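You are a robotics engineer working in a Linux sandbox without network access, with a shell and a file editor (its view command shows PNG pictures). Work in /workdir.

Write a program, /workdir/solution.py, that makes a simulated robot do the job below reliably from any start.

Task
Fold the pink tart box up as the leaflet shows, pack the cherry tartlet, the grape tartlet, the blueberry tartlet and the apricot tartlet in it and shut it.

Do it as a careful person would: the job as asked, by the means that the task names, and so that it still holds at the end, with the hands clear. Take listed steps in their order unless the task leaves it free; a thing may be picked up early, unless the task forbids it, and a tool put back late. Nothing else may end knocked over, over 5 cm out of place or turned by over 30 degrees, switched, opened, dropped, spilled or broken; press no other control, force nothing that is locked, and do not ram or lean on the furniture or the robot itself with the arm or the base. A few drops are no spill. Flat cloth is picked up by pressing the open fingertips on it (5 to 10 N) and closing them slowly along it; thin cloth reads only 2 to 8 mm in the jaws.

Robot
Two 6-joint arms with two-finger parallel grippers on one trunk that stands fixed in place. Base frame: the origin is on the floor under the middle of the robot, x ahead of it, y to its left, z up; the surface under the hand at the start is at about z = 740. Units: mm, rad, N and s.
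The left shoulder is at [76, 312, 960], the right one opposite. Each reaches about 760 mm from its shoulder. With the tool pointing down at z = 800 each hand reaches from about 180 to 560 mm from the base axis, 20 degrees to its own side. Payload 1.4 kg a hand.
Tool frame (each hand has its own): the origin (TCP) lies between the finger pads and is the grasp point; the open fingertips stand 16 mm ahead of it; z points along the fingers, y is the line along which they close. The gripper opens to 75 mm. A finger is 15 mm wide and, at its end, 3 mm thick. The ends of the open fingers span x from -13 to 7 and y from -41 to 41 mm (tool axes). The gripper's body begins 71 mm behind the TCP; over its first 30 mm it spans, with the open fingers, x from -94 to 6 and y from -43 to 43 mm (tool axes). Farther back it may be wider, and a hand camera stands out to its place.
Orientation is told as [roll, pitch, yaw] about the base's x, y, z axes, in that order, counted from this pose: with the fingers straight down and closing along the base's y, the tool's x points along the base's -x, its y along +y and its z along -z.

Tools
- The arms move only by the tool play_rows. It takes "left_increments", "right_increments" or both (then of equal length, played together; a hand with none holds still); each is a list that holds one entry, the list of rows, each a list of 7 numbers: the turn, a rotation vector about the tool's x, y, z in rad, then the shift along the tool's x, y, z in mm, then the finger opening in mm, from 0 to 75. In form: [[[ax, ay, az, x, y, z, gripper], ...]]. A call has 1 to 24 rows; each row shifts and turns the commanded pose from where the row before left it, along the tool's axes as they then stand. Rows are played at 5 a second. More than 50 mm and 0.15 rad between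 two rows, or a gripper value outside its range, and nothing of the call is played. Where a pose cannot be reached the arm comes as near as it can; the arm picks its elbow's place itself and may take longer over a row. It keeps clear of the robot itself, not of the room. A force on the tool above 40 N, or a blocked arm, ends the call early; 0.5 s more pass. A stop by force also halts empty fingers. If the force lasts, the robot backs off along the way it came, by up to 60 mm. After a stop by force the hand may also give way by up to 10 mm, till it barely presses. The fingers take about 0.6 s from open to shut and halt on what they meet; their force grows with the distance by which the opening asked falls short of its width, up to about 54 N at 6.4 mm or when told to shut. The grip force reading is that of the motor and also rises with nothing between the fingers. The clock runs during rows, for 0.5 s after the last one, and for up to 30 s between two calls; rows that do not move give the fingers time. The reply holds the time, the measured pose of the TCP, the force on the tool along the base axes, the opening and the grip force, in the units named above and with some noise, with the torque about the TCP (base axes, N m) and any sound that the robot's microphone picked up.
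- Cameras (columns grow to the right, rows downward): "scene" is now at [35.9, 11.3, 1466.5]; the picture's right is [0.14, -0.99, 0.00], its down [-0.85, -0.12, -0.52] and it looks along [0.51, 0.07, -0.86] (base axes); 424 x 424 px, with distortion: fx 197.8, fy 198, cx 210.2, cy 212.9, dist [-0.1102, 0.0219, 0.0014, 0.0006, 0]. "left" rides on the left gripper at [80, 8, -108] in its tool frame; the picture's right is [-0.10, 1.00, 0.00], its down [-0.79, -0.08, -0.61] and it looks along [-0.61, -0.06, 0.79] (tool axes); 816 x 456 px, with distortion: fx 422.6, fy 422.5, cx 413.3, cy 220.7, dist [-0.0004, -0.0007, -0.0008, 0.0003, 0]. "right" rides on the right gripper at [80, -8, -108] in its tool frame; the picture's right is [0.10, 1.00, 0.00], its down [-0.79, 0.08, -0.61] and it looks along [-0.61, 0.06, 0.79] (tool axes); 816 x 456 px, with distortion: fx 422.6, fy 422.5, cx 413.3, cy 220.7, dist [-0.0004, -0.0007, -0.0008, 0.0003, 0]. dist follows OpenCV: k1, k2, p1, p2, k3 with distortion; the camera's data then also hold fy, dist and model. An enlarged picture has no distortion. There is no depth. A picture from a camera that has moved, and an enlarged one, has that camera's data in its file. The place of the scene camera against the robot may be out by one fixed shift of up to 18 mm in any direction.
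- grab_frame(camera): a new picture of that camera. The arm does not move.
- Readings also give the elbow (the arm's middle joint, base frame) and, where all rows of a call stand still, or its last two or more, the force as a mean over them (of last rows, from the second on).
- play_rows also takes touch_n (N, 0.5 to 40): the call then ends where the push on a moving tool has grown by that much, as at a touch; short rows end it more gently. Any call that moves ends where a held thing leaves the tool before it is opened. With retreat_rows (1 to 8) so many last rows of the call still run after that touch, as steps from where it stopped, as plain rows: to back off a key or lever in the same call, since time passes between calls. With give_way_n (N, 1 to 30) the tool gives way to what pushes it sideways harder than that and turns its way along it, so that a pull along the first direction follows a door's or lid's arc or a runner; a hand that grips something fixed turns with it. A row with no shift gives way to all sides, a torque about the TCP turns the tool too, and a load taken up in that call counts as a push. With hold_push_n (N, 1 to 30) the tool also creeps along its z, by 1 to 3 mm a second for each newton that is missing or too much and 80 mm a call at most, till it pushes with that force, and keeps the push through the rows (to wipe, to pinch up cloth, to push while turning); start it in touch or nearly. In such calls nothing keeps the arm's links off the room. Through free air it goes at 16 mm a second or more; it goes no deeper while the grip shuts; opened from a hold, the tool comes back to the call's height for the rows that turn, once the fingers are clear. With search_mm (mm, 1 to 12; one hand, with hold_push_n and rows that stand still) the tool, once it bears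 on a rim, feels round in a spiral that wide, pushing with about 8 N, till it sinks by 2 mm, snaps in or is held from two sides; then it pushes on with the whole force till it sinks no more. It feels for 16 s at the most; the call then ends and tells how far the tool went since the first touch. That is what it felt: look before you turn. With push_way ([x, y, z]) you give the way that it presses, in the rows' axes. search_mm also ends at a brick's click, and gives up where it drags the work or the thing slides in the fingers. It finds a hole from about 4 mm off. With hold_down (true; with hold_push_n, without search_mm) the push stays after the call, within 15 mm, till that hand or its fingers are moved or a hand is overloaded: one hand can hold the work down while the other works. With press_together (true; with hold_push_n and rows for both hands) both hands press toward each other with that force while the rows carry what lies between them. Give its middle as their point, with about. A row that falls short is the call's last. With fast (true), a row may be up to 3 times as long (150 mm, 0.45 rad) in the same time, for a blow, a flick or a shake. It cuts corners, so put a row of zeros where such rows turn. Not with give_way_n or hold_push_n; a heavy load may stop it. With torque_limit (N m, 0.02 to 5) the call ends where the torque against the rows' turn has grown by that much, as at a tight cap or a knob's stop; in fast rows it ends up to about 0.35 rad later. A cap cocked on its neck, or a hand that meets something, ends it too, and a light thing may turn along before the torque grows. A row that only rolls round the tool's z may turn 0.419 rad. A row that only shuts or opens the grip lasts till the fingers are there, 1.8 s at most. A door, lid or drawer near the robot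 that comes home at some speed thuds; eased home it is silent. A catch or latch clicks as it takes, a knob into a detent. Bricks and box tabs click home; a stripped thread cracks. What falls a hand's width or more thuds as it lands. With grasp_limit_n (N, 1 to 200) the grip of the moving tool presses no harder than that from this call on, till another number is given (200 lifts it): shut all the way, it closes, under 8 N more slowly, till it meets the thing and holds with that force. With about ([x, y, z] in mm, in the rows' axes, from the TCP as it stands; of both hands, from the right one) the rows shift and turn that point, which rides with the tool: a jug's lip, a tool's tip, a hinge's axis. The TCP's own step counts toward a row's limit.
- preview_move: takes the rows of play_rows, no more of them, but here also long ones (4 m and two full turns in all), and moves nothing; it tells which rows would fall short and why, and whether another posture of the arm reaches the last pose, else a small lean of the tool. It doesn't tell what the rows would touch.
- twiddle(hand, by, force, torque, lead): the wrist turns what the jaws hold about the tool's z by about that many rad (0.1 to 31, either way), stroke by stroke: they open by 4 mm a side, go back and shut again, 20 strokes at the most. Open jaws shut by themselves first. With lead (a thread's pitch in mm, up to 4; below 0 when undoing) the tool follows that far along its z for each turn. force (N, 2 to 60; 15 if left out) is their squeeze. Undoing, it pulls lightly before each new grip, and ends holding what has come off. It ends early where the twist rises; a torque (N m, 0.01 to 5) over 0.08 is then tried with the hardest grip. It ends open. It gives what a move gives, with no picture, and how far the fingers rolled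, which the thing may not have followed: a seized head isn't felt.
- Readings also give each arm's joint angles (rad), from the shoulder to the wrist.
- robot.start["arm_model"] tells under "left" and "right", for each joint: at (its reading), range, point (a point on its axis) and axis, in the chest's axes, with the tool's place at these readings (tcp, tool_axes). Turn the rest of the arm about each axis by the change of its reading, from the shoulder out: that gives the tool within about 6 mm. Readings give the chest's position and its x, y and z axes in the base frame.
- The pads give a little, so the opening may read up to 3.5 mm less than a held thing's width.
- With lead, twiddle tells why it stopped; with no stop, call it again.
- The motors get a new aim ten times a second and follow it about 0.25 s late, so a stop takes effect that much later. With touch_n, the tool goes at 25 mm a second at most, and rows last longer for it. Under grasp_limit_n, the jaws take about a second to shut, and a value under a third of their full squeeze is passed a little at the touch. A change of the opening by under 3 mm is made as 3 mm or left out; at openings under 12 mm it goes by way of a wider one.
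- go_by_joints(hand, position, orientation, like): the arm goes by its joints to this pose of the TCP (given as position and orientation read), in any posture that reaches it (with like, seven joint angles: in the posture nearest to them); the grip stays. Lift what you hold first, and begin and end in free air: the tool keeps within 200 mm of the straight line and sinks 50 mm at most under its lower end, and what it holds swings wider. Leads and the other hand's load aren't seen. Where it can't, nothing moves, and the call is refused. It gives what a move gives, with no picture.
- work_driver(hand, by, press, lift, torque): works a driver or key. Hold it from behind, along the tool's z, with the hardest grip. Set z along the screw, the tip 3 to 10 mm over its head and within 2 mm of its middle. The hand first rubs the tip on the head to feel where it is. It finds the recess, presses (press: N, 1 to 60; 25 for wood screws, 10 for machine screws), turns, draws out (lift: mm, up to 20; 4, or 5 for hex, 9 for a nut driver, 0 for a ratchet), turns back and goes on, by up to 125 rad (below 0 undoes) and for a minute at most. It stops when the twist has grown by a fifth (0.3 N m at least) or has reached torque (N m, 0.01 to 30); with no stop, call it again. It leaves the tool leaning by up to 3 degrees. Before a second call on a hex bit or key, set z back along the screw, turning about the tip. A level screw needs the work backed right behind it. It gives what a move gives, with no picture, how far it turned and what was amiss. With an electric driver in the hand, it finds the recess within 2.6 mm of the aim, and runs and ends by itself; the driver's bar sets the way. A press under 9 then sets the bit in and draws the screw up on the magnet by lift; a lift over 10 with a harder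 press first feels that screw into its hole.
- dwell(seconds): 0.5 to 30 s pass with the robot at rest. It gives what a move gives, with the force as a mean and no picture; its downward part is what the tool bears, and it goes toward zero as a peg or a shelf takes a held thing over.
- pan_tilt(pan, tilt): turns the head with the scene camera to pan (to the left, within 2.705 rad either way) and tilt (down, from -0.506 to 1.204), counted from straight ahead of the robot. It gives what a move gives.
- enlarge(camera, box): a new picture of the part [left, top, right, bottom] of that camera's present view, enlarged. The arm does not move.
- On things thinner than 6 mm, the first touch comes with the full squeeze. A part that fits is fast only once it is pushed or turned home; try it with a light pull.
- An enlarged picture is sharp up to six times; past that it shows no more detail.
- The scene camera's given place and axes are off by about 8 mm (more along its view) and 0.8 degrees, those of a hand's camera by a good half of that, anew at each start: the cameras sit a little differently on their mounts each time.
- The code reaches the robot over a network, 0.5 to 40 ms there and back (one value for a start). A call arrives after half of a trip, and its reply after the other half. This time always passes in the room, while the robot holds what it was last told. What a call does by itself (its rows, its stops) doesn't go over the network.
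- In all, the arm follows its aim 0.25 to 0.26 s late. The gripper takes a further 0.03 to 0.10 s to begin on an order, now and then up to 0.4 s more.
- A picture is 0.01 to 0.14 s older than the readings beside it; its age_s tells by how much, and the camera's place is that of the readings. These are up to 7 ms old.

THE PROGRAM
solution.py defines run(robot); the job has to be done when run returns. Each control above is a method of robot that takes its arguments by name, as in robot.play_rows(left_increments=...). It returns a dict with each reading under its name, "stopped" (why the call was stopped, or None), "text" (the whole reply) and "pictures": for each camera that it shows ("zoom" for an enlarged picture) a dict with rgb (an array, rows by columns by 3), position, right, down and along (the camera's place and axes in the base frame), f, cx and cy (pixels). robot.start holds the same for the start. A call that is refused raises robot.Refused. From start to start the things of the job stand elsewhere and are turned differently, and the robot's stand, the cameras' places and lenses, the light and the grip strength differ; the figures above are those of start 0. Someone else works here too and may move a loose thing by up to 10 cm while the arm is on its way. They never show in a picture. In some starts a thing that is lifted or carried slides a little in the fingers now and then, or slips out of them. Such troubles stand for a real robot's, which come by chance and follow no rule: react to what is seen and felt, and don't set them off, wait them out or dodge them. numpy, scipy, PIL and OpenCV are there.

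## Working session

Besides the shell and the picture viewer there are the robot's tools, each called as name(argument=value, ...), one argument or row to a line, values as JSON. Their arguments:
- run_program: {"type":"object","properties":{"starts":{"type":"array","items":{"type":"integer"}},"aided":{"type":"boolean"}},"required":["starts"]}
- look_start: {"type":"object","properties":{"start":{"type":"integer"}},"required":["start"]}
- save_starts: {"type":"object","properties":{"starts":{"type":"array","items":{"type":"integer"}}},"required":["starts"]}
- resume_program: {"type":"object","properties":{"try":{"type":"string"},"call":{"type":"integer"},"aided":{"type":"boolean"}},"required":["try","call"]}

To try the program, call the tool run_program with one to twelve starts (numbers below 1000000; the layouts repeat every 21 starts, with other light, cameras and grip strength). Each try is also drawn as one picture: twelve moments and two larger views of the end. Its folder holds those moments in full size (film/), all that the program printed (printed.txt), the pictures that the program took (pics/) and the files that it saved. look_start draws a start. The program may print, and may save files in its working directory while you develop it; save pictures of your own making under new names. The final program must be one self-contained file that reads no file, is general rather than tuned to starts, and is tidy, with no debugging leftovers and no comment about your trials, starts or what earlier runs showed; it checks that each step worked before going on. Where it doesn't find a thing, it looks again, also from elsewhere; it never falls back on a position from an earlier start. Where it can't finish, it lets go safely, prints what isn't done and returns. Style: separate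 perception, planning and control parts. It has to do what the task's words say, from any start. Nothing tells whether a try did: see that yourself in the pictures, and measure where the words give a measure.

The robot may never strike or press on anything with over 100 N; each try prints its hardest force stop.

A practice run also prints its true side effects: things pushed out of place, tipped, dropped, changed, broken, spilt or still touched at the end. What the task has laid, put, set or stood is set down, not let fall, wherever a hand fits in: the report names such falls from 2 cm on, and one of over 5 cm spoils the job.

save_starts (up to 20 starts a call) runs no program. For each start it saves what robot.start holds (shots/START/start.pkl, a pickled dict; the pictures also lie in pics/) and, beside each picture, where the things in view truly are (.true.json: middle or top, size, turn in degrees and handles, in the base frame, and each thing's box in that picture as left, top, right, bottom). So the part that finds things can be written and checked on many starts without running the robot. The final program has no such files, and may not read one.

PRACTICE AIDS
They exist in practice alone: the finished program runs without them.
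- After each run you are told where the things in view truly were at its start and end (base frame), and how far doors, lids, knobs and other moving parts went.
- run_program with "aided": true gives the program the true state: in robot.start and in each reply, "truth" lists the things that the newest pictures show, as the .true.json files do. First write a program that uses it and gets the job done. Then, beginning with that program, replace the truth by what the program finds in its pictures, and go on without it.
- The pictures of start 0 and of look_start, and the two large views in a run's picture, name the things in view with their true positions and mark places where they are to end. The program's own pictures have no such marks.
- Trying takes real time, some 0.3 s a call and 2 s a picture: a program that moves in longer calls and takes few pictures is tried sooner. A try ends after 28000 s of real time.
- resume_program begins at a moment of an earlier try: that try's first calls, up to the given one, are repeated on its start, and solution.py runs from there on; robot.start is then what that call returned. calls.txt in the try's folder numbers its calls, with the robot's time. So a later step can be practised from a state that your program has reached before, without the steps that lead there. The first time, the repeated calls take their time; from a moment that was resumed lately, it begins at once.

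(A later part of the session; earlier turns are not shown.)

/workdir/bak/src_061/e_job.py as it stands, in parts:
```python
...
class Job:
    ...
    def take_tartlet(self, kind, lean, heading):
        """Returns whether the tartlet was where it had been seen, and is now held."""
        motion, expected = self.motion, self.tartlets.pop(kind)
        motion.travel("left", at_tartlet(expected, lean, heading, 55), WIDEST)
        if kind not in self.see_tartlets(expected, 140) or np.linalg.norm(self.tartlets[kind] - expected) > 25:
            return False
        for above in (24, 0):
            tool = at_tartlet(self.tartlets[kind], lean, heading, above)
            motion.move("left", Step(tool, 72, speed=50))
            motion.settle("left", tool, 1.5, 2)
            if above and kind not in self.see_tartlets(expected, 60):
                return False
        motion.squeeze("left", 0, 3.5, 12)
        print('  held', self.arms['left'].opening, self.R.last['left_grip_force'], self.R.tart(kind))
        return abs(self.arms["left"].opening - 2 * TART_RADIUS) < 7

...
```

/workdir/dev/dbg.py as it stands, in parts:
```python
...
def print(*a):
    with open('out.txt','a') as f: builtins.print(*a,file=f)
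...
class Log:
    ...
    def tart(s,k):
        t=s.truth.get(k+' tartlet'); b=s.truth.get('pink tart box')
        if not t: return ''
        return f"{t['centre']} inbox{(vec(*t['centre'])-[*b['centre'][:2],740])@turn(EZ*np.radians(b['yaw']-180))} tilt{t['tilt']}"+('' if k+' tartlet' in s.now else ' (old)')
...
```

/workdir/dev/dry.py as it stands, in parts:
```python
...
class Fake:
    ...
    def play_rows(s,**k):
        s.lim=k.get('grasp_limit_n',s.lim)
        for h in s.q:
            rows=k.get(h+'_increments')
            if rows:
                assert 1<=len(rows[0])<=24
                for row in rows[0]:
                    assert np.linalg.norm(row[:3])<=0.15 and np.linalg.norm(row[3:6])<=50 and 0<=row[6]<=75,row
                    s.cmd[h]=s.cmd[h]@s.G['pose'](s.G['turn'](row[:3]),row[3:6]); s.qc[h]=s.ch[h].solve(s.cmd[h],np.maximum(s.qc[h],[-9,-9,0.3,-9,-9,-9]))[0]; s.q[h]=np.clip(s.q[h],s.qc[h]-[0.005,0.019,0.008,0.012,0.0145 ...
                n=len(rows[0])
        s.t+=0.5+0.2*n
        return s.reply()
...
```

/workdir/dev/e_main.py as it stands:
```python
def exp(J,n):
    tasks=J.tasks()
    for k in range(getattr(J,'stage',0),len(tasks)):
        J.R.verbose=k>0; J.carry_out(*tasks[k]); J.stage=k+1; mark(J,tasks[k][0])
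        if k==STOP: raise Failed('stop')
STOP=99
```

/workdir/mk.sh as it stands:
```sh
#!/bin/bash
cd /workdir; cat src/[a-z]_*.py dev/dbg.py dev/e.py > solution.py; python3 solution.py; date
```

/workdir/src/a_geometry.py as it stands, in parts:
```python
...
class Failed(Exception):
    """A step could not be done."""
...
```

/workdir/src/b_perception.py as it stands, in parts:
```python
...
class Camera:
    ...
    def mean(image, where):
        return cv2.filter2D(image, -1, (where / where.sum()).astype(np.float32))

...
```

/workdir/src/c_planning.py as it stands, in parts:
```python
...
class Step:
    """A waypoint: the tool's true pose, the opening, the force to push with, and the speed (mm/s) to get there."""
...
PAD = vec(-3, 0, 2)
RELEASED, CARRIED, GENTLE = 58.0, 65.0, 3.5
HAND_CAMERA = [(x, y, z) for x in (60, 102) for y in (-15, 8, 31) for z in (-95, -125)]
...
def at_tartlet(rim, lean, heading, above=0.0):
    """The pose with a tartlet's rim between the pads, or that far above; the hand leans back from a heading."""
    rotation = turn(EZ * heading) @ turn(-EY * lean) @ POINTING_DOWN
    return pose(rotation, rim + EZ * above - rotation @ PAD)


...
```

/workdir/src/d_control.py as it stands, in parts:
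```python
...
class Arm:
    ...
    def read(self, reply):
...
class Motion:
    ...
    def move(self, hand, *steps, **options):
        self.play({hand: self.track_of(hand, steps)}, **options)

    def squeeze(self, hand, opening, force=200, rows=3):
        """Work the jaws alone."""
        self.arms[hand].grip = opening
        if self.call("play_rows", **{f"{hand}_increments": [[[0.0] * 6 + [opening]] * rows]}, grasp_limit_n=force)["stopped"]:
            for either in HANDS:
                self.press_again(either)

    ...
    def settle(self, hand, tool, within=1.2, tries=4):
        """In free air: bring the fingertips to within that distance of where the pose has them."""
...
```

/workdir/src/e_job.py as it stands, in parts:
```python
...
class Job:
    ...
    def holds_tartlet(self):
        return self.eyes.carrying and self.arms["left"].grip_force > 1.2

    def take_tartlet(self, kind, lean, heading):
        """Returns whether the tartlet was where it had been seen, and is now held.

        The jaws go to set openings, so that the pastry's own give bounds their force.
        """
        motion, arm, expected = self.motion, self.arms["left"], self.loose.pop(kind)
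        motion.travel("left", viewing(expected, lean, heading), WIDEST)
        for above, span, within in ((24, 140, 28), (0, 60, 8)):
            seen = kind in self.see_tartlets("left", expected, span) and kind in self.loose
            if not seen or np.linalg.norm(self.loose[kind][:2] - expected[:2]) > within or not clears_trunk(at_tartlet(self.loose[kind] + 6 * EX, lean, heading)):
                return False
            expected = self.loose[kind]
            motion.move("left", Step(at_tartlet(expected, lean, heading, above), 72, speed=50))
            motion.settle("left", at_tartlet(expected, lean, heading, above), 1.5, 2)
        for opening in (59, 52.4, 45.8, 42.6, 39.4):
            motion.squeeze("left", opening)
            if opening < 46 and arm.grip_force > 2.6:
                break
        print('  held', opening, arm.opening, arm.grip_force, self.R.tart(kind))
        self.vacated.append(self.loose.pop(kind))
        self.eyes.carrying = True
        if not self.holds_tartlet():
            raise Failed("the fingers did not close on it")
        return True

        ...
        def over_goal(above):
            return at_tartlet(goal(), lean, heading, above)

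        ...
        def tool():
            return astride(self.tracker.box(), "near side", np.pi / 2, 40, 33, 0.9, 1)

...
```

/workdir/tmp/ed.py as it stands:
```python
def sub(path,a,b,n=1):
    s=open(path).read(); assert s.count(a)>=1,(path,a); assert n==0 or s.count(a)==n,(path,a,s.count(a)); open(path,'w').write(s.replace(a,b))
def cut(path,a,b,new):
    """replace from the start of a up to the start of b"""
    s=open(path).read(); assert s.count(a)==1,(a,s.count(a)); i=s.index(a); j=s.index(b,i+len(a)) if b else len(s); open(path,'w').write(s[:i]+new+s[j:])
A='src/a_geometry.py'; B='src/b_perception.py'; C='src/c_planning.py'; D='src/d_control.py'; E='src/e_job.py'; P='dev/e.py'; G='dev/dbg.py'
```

```bash
cd /workdir; cat > tmp/r.py <<'E'
import re,glob,sys,numpy as np
for f in sorted(glob.glob(f'runs/{sys.argv[1]}_*/out.txt')):
    print(f)
    for l in open(f):
        if l.startswith('RES'):
            h,t=l.split(':',1); v=np.array([[float(a),float(b)] for a,b in re.findall(r'([\d.]+)/([\d.]+)',t.split('lifted')[0])])
            z=v[:,0]+v[:,1]/0.65
            print(' ',h[4:].ljust(22),'sorted',np.sort(v[:,0])[[0,1,2,3,len(v)//2,-2,-1]],'Fmax',v[:,1].max(),'Fmin',v[:,1].min(),'z0',z[:6].mean().round(1),z[-6:].mean().round(1),'stops',t.count('!'),t.split('lifted')[1].strip()[:36])
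E
python3 tmp/r.py 084
```

```text
runs/084_start25/out.txt
  cherry L2 T0           sorted [47.2 47.5 47.5 47.5 47.9 49.  49.3] Fmax 3.1 Fmin 1.4 z0 51.9 52.0 stops 0 48.2/2.4 [411.0, 190.0, 778.0]
  grape L1.4 T0          sorted [0.  0.  0.  0.  0.  0.7 0.7] Fmax 44.8 Fmin 0.0 z0 24.9 41.8 stops 0 0.0/0.1 [347.0, 173.0, 762.0]
  blueberry L2 T47       sorted [39.2 44.3 44.3 45.  46.4 47.9 47.9] Fmax 12.9 Fmin 0.7 z0 51.1 49.0 stops 24 47.2/0.6 [358.0, 104.0, 770.0]
  apricot L2 T44         sorted [47.2 47.2 47.2 47.2 47.5 48.2 48.6] Fmax 3.2 Fmin 1.5 z0 51.4 51.3 stops 0 47.5/1.9 [287.0, 136.0, 773.0]
runs/084_start28/out.txt
  cherry L2 T0           sorted [44.6 45.  45.4 46.1 47.2 47.9 47.9] Fmax 4.5 Fmin 1.4 z0 50.6 51.0 stops 0 47.2/2.2 [377.0, 182.0, 770.0]
  grape L1.4 T0          sorted [43.9 44.3 46.1 46.1 47.5 50.8 50.8] Fmax 6.6 Fmin 0.6 z0 52.2 51.6 stops 0 49.0/1.5 [387.0, 264.0, 782.0]
  blueberry L2 T47       sorted [47.2 47.2 47.2 47.2 47.9 48.6 49. ] Fmax 3.6 Fmin 1.4 z0 51.4 51.5 stops 0 47.9/2.2 [278.0, 198.0, 778.0]
  apricot L2 T44         sorted [45.7 46.1 46.4 46.4 47.2 49.  49. ] Fmax 3.6 Fmin 1.1 z0 50.9 51.1 stops 0 45.7/3.0 [302.0, 276.0, 783.0]
runs/084_start32/out.txt
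  cherry L2 T0           sorted [47.3 47.3 47.3 47.3 47.9 48.8 49. ] Fmax 2.6 Fmin 1.2 z0 50.8 50.9 stops 0 49.0/1.6 [330.0, 249.0, 784.0]
  grape L1.4 T0          sorted [44.7 44.8 45.6 45.8 47.2 47.9 52. ] Fmax 3.6 Fmin 0.8 z0 50.5 50.1 stops 0 47.5/2.0 [279.0, 294.0, 776.0]
  blueberry L2 T47       sorted [43.  43.1 44.1 44.2 46.6 48.7 49.3] Fmax 8.6 Fmin 0.7 z0 50.8 49.3 stops 15 47.1/0.2 [309.0, 163.0, 772.0]
runs/084_start33/out.txt
  cherry L2 T0           sorted [47.1 47.1 47.1 47.1 47.7 48.6 48.8] Fmax 3.0 Fmin 1.4 z0 51.0 51.0 stops 0 48.6/1.4 [636.0, 160.0, 777.0]
  grape L1.4 T0          sorted [43.5 46.  46.  46.  46.5 49.  50. ] Fmax 5.4 Fmin 1.3 z0 50.8 50.6 stops 0 46.5/3.0 [625.0, 254.0, 774.0]
  blueberry L2 T47       sorted [46.  46.9 47.1 47.3 47.7 48.8 49. ] Fmax 2.9 Fmin 1.2 z0 50.9 50.7 stops 3 47.1/2.2 [528.0, 151.0, 774.0]
  apricot L2 T44         sorted [47.1 47.3 47.3 47.3 47.9 48.3 48.6] Fmax 3.1 Fmin 1.3 z0 50.9 51.3 stops 0 47.5/2.4 [524.0, 230.0, 771.0]
runs/084_start75/out.txt
  cherry L2 T0           sorted [46.  46.  46.2 46.8 48.  48.8 49. ] Fmax 3.6 Fmin 0.9 z0 50.5 50.5 stops 0 48.0/1.9 [622.0, 162.0, 765.0]
  grape L1.4 T0          sorted [43.5 44.5 44.5 46.  48.  49.5 50.8] Fmax 4.1 Fmin 0.8 z0 50.3 50.1 stops 0 48.0/1.1 [617.0, 238.0, 771.0]
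  blueberry L2 T47       sorted [45.8 47.2 47.2 47.2 47.8 48.8 48.8] Fmax 3.1 Fmin 1.1 z0 50.6 50.7 stops 1 47.2/1.8 [548.0, 166.0, 773.0]
  apricot L2 T44         sorted [43.2 43.5 43.8 44.2 46.2 47.8 48. ] Fmax 8.4 Fmin 1.2 z0 49.8 48.2 stops 3 44.5/2.9 [529.0, 249.0, 776.0]
```

```bash
cd /workdir; for n in 53 69 78; do echo "### $n"; sed -n '/CP.*raise the back wall/,/CP.*pack the\|FAILED/p' runs/082_start$n/out.txt | grep -v '^  look\|^#\|grasp' | cut -c1-120 | head -24; done; grep -n "tartlet" src/b_perception.py | head -40
```

```text
### 53
== CP 521 t=886 raise the back wall | (419,-185,1)y-2 NS=90 NFE=90 NBE=85 FBE=89 back=35 flap=60 NW=90 FW=90 
  tarts#533 h a[214 202 782]e[-10  -5  11] c[335 253 779]e[-12  -3   8] g[259 290 782]e[-11  -6  11] b[289 164 781]e[-12
  tarts#535 l c[335 256 772]e[-12   0   1] b[290 170 772]e[-11   3   1]
  tarts#537 l c[336 258 772]e[-11   2   1]
  held 39.4 38.9 0.1 [347.0, 256.0, 762.0] inbox[-45. 381.  22.] tilt1
Moving the cherry tartlet: the fingers did not close on it.
  tarts#549 h a[214 202 782]e[-10  -5  11] c[336 252 773]e[-11  -5   2] g[259 290 782]e[-11  -6  11] b[289 164 781]e[-12
  tarts#551 l b[292 171 772]e[-9  4  1] c[357 254 752]e[ 10  -3 -19]
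  tarts#555 l c[351 253 757]e[  4  -4 -14]
  held 45.8 47.5 7.7 [357.0, 253.0, 762.0] inbox[-35. 378.  22.] tilt1
Moving the cherry tartlet: it slipped out of the fingers.
  tarts#567 l
  tarts#569 l g[265 295 779]e[-14   2   8] b[293 170 778]e[-16   6   7] c[350 256 758]e[ -6   3 -13]
  tarts#571 l b[299 168 771]e[-10   4   0] c[365 249 754]e[  9  -4 -17]
  tarts#575 l c[365 249 756]e[  9  -4 -15]
  held 45.8 47.2 7.2 [366.0, 252.0, 762.0] inbox[-26. 377.  22.] tilt1
Moving the cherry tartlet: it slipped out of the fingers.
  tarts#587 h a[231 198 782]e[-11  -4  11] g[277 286 782]e[-11  -5  11] c[353 246 774]e[-10  -5   3] b[305 160 781]e[-12
  tarts#589 l b[307 167 772]e[-10   4   1] c[370 249 754]e[  7  -2 -17]
  tarts#593 l c[371 247 757]e[  8  -4 -14]
  held 45.8 46.5 7.4 [366.0, 250.0, 762.0] inbox[-26. 375.  22.] tilt1
Moving the cherry tartlet: it slipped out of the fingers.
  tarts#605 h a[234 197 782]e[-12  -4  11] g[281 285 781]e[-11  -5  10] c[356 245 774]e[-10  -5   3] b[308 159 782]e[-12
  tarts#607 l b[311 165 772]e[-9  3  1] c[374 247 754]e[  8  -3 -17]
### 69
== CP 485 t=815 raise the back wall | (397,-186,1)y-3 NS=90 FS=90 NBE=87 FBE=88 back=34 flap=62 NW=95 FW=90 
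  tarts#500 h a[390 278 777]e[-4 -6  6] c[358 406 774]e[-1 -5  3] g[311 338 774]e[ 0 -2  3] b[439 347 778]e[-3 -9  7]
  tarts#502 l c[356 410 774]e[-3 -1  3] a[393 282 771]e[-1 -2  0]
  tarts#506 l c[356 410 774]e[-3 -1  3]
  held 45.8 45.0 3.9 [358.0, 413.0, 762.0] inbox[-16.66 535.37  22.  ] tilt1
  over [419.0, -99.0, 816.0] inbox[35.4  22.39 76.  ] tilt1
  down [416.0, -97.0, 753.0] inbox[32.43 24.44 13.  ] tilt0
  tarts#524 l c[410 -98 765]e[-2 -2  3]
  set [412.0, -96.0, 753.0] inbox[28.45 25.51 13.  ] tilt0
  tarts#526 l g[307 339 773]e[-4 -1  2] b[437 353 773]e[-5 -3  2]
  tarts#529 l g[308 339 773]e[-3 -1  2]
  held 45.8 45.8 2.7 [311.0, 342.0, 762.0] inbox[-64.89 465.2   22.  ] tilt0
  over [354.0, -98.0, 818.0] inbox[-29.58  24.52  78.  ] tilt1
  down [354.0, -98.0, 753.0] inbox[-29.58  24.52  13.  ] tilt0
  tarts#548 l c[403 -96 771]e[-9  0  9] g[348 -99 769]e[-6 -1  7]
  set [354.0, -98.0, 753.0] inbox[-29.58  24.52  13.  ] tilt0
  tarts#550 l a[392 282 772]e[-2 -2  1] b[440 353 773]e[-2 -3  2]
  tarts#554 l b[440 353 773]e[-2 -3  2]
  held 45.8 44.3 3.6 [442.0, 355.0, 762.0] inbox[ 66.32 475.92  22.  ] tilt0
Moving the blueberry tartlet: it slipped out of the fingers.
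  tarts#567 h a[390 277 777]e[-4 -7  6] b[444 351 769]e[ 2 -4 -2]
  tarts#569 l b[453 354 763]e[11 -1 -8] a[391 283 774]e[-3 -1  3]
  tarts#572 l b[452 354 765]e[10 -1 -6]
  held 39.4 39.3 0.1 [448.0, 356.0, 762.0] inbox[ 72.33 476.81  22.  ] tilt1
### 78
== CP 472 t=803 raise the back wall | (406,-195,1)y-1 NS=90 NFE=90 NBE=86 FBE=90 back=33 flap=61 NW=95 FW=90 
  tarts#488 h a[365 193 778]e[-2  1  7] g[419 278 775]e[-2  2  4] c[491 233 774]e[-3  3  3] b[438 149 776]e[-2  3  5]
  tarts#490 l c[493 237 774]e[-1  7  3] b[442 150 770]e[ 2  4 -1]
  tarts#493 l c[493 236 774]e[-1  6  3]
  held 39.4 39.6 0.0 [493.0, 231.0, 762.0] inbox[107.7  361.93  22.  ] tilt0
Moving the cherry tartlet: the fingers did not close on it.
  tarts#505 h a[365 193 778]e[-2  1  7] g[419 278 775]e[-2  2  4] b[438 148 776]e[-2  2  5] c[492 231 772]e[-1  0  1]
  tarts#507 l b[442 150 771]e[2 4 0] c[512 234 755]e[ 19   3 -16]
  tarts#511 l c[511 233 759]e[ 18   2 -12]
  held 45.8 46.6 3.7 [494.0, 230.0, 762.0] inbox[108.72 360.95  22.  ] tilt0
Moving the cherry tartlet: it slipped out of the fingers.
  tarts#523 l
  tarts#525 l a[361 198 775]e[-7  6  4] g[414 281 774]e[-8  5  3] b[433 152 774]e[-7  6  3] c[503 234 756]e[ 10   6 -15]
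  tarts#527 l b[442 150 771]e[2 4 0] c[511 231 756]e[ 18   3 -15]
  tarts#529 l c[510 230 759]e[ 17   2 -12]
  held 45.8 46.6 2.8 [493.0, 228.0, 762.0] inbox[107.75 358.94  22.  ] tilt0
Moving the cherry tartlet: it slipped out of the fingers.
  tarts#541 h a[365 193 778]e[-3  1  7] g[419 278 775]e[-3  2  4] b[439 148 776]e[-1  3  5] c[492 228 772]e[-1  0  1]
  tarts#543 l b[442 149 771]e[2 4 0] c[510 231 755]e[ 17   3 -16]
  tarts#547 l c[510 230 759]e[ 17   2 -12]
  held 45.8 46.2 3.2 [493.0, 228.0, 762.0] inbox[107.75 358.94  22.  ] tilt0
Moving the cherry tartlet: it slipped out of the fingers.
  tarts#559 h a[366 193 777]e[-2  1  6] g[419 277 776]e[-3  1  5] b[438 148 776]e[-2  3  5] c[491 227 772]e[-1  0  1]
  tarts#561 l b[442 149 771]e[2 4 0] c[510 230 755]e[ 18   3 -16]
250:def find_tartlets(camera, blocked, middle, span):
251:    """For each kind of tartlet that shows within a span of a place: where the middle of its rim is.
253:    A tartlet is a ring of crust; its kind is told by the redness, yellowness and roughness of what fills it.
277:        place, share = fit_tartlet(camera, blocked, vec(*grid[row, column], height))
284:def fit_tartlet(camera, blocked, guess):
285:    """The middle of a tartlet's rim from its outline, and the share of that outline that fits.
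581:        """Where the arms, and a tartlet that the left one carries, are in a picture."""
614:    def see_tartlets(self, source, middle, span, with_box=False):
618:        return find_tartlets(camera, self.robot_mask(camera, source), middle, span)
```

```bash
cd /workdir; cp dev/e.py dev/e_grip.py; cp dev/e_main.py dev/e.py; cat > tmp/e1.py <<'E'
exec(open('tmp/ed.py').read())
sub(C,"RELEASED, CARRIED, GENTLE = 58.0, 65.0, 3.5","RELEASED, CARRIED, GENTLE = 58.0, 65.0, 2.0")
sub(E,'''        return self.eyes.carrying and self.arms["left"].grip_force > 1.2
''','''        return self.eyes.carrying and 36 < self.arms["left"].opening < 52

    def lower_to(self, tool, opening=None, speed=50, within=1.5, tries=2):
        self.motion.move("left", Step(tool, opening, speed=speed))
        self.motion.settle("left", tool, within, tries)
        if self.motion.tool("left")[2, 3] > tool[2, 3] + 8:
            raise Failed("something is in the way")
''')
sub(E,'''        """Returns whether the tartlet was where it had been seen, and is now held.

        The jaws go to set openings, so that the pastry's own give bounds their force.
        """
''','''        """Returns whether the tartlet was where it had been seen, and is now held."""
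''')
cut(E,'''            motion.move("left", Step(at_tartlet(expected, lean, heading, above), 72, speed=50))''',"        self.vacated.append(self.loose.pop(kind))",'''            self.lower_to(at_tartlet(expected, lean, heading, above), 72)
        motion.squeeze("left", RELEASED)
        for _ in range(3):
            motion.squeeze("left", 0, GENTLE, 7)
            if arm.opening < 49.7:
                break
        print('  held', arm.opening, arm.grip_force, self.R.tart(kind))
''')
E
python3 tmp/e1.py; sed -n '/def take_tartlet/,/def move_tartlet/p' src/e_job.py
```

```text
    def take_tartlet(self, kind, lean, heading):
        """Returns whether the tartlet was where it had been seen, and is now held."""
        motion, arm, expected = self.motion, self.arms["left"], self.loose.pop(kind)
        motion.travel("left", viewing(expected, lean, heading), WIDEST)
        for above, span, within in ((24, 140, 28), (0, 60, 8)):
            seen = kind in self.see_tartlets("left", expected, span) and kind in self.loose
            if not seen or np.linalg.norm(self.loose[kind][:2] - expected[:2]) > within or not clears_trunk(at_tartlet(self.loose[kind] + 6 * EX, lean, heading)):
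                return False
            expected = self.loose[kind]
            self.lower_to(at_tartlet(expected, lean, heading, above), 72)
        motion.squeeze("left", RELEASED)
        for _ in range(3):
            motion.squeeze("left", 0, GENTLE, 7)
            if arm.opening < 49.7:
                break
        print('  held', arm.opening, arm.grip_force, self.R.tart(kind))
        self.vacated.append(self.loose.pop(kind))
        self.eyes.carrying = True
        if not self.holds_tartlet():
            raise Failed("the fingers did not close on it")
        return True

    def set_down_tartlet(self, goal, lean, heading):
        """Carry the held tartlet low over the table to where goal tells its rim is to be, and let go of it there."""
        motion = self.motion

        def over_goal(above):
            return at_tartlet(goal(), lean, heading, above)

        lifted, hover = pose(position=EZ * 34) @ motion.aim("left"), over_goal(CARRIED)
        way = np.linalg.norm((hover - lifted)[:2, 3]) + 1
        motion.move("left", Step(lifted, speed=50))
        motion.regain("left")
        motion.move("left", Step(pose(position=-EZ * 10) @ blend(lifted, hover, max(1 - 170 / way, 0)), speed=110),
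                    Step(pose(position=EZ * 4) @ blend(hover, pose(lifted[:3, :3], (*lifted[:2, 3], hover[2, 3])), min(130 / way, 1))), Step(hover, speed=80))
        if not self.holds_tartlet():
            raise Failed("it slipped out of the fingers")
        if self.eyes.look("left") < 0.55 and self.place_in_box(goal()) is not None:
            self.find_box(AT_WHOLE)
            raise Failed("the box has moved")
        print('  over', self.R.tart(self.kind))
        for above, final, speed, within, tries in ((24, 24, 50, 1.5, 3), (1, -1, 30, 2, 2)):
            motion.move("left", Step(over_goal(above), speed=speed))
            motion.settle("left", over_goal(final), within, tries)
            if motion.tool("left")[2, 3] > over_goal(final + 8)[2, 3]:
                raise Failed("something is in the way")
        print('  down', self.R.tart(self.kind))
        motion.squeeze("left", RELEASED, GENTLE, 4)
        self.eyes.carrying = False
        motion.move("left", Step(over_goal(25), speed=40), Step(over_goal(55), speed=70),
                    Step(viewing(goal() + 10 * EZ, lean, heading), WIDEST), grasp_limit_n=200)
        self.see_tartlets("left", goal(), 110, with_box=True)
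        print('  set', self.R.tart(self.kind))

    def move_tartlet(self, kind, goal, lean, taking, setting):
```

```bash
cd /workdir; cat > tmp/e1.py <<'E'
exec(open('tmp/ed.py').read())
cut(E,'''        for above, final, speed, within, tries in ((24, 24, 50, 1.5, 3), (1, -1, 30, 2, 2)):''',"        print('  down'",'''        self.lower_to(over_goal(24), tries=3)
        self.lower_to(over_goal(0), speed=30, within=1.8)
''')
E
python3 tmp/e1.py; ./mk.sh && python3 dev/dry.py 5 | head -8 | cut -c1-150
```

```text
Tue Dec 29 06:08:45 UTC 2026
5 FAILED it did not work in four tries [52, 2411, 2419, 1555] J.R.verbose=k>0; J.carry_out(*tasks[k]); J.stage=k+1; mark(J,tasks[k][0])
```

```bash
cd /workdir; sed -i 's/{20:40}.get(s.lim,0)/{20:40,2:47.5}.get(s.lim,0)/' dev/dry.py; python3 dev/dry.py 5 | head -8 | cut -c1-150
```

```text
  grasp cherry [ 8.44  0.24 -0.29 -1.45]
  grasp grape [ 8.46  0.08 -0.53 -0.65]
  grasp blueberry [ 7.65  0.4  -0.44 -1.76]
  grasp apricot [ 7.3   0.48 -0.63 -0.77]
5 ok 674 s; lowest over y>0/35: carry_out/raise_sides/hold/travel 32/54 carry_out/raise_sides/hold 26/58 carry_out/raise_sides/let_go -57/-36 carry_ou
 margins carry_out/pack_all/move_box 0.13 carry_out/pack_all/move_box/leave_side 0.13 
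 trunk carry_out/pack_all/move_box/grip_side/travel 122 carry_out/pack_all/move_box/travel 162 carry_out/pack_all/park/travel 114 carry_out/pack_all/p
```

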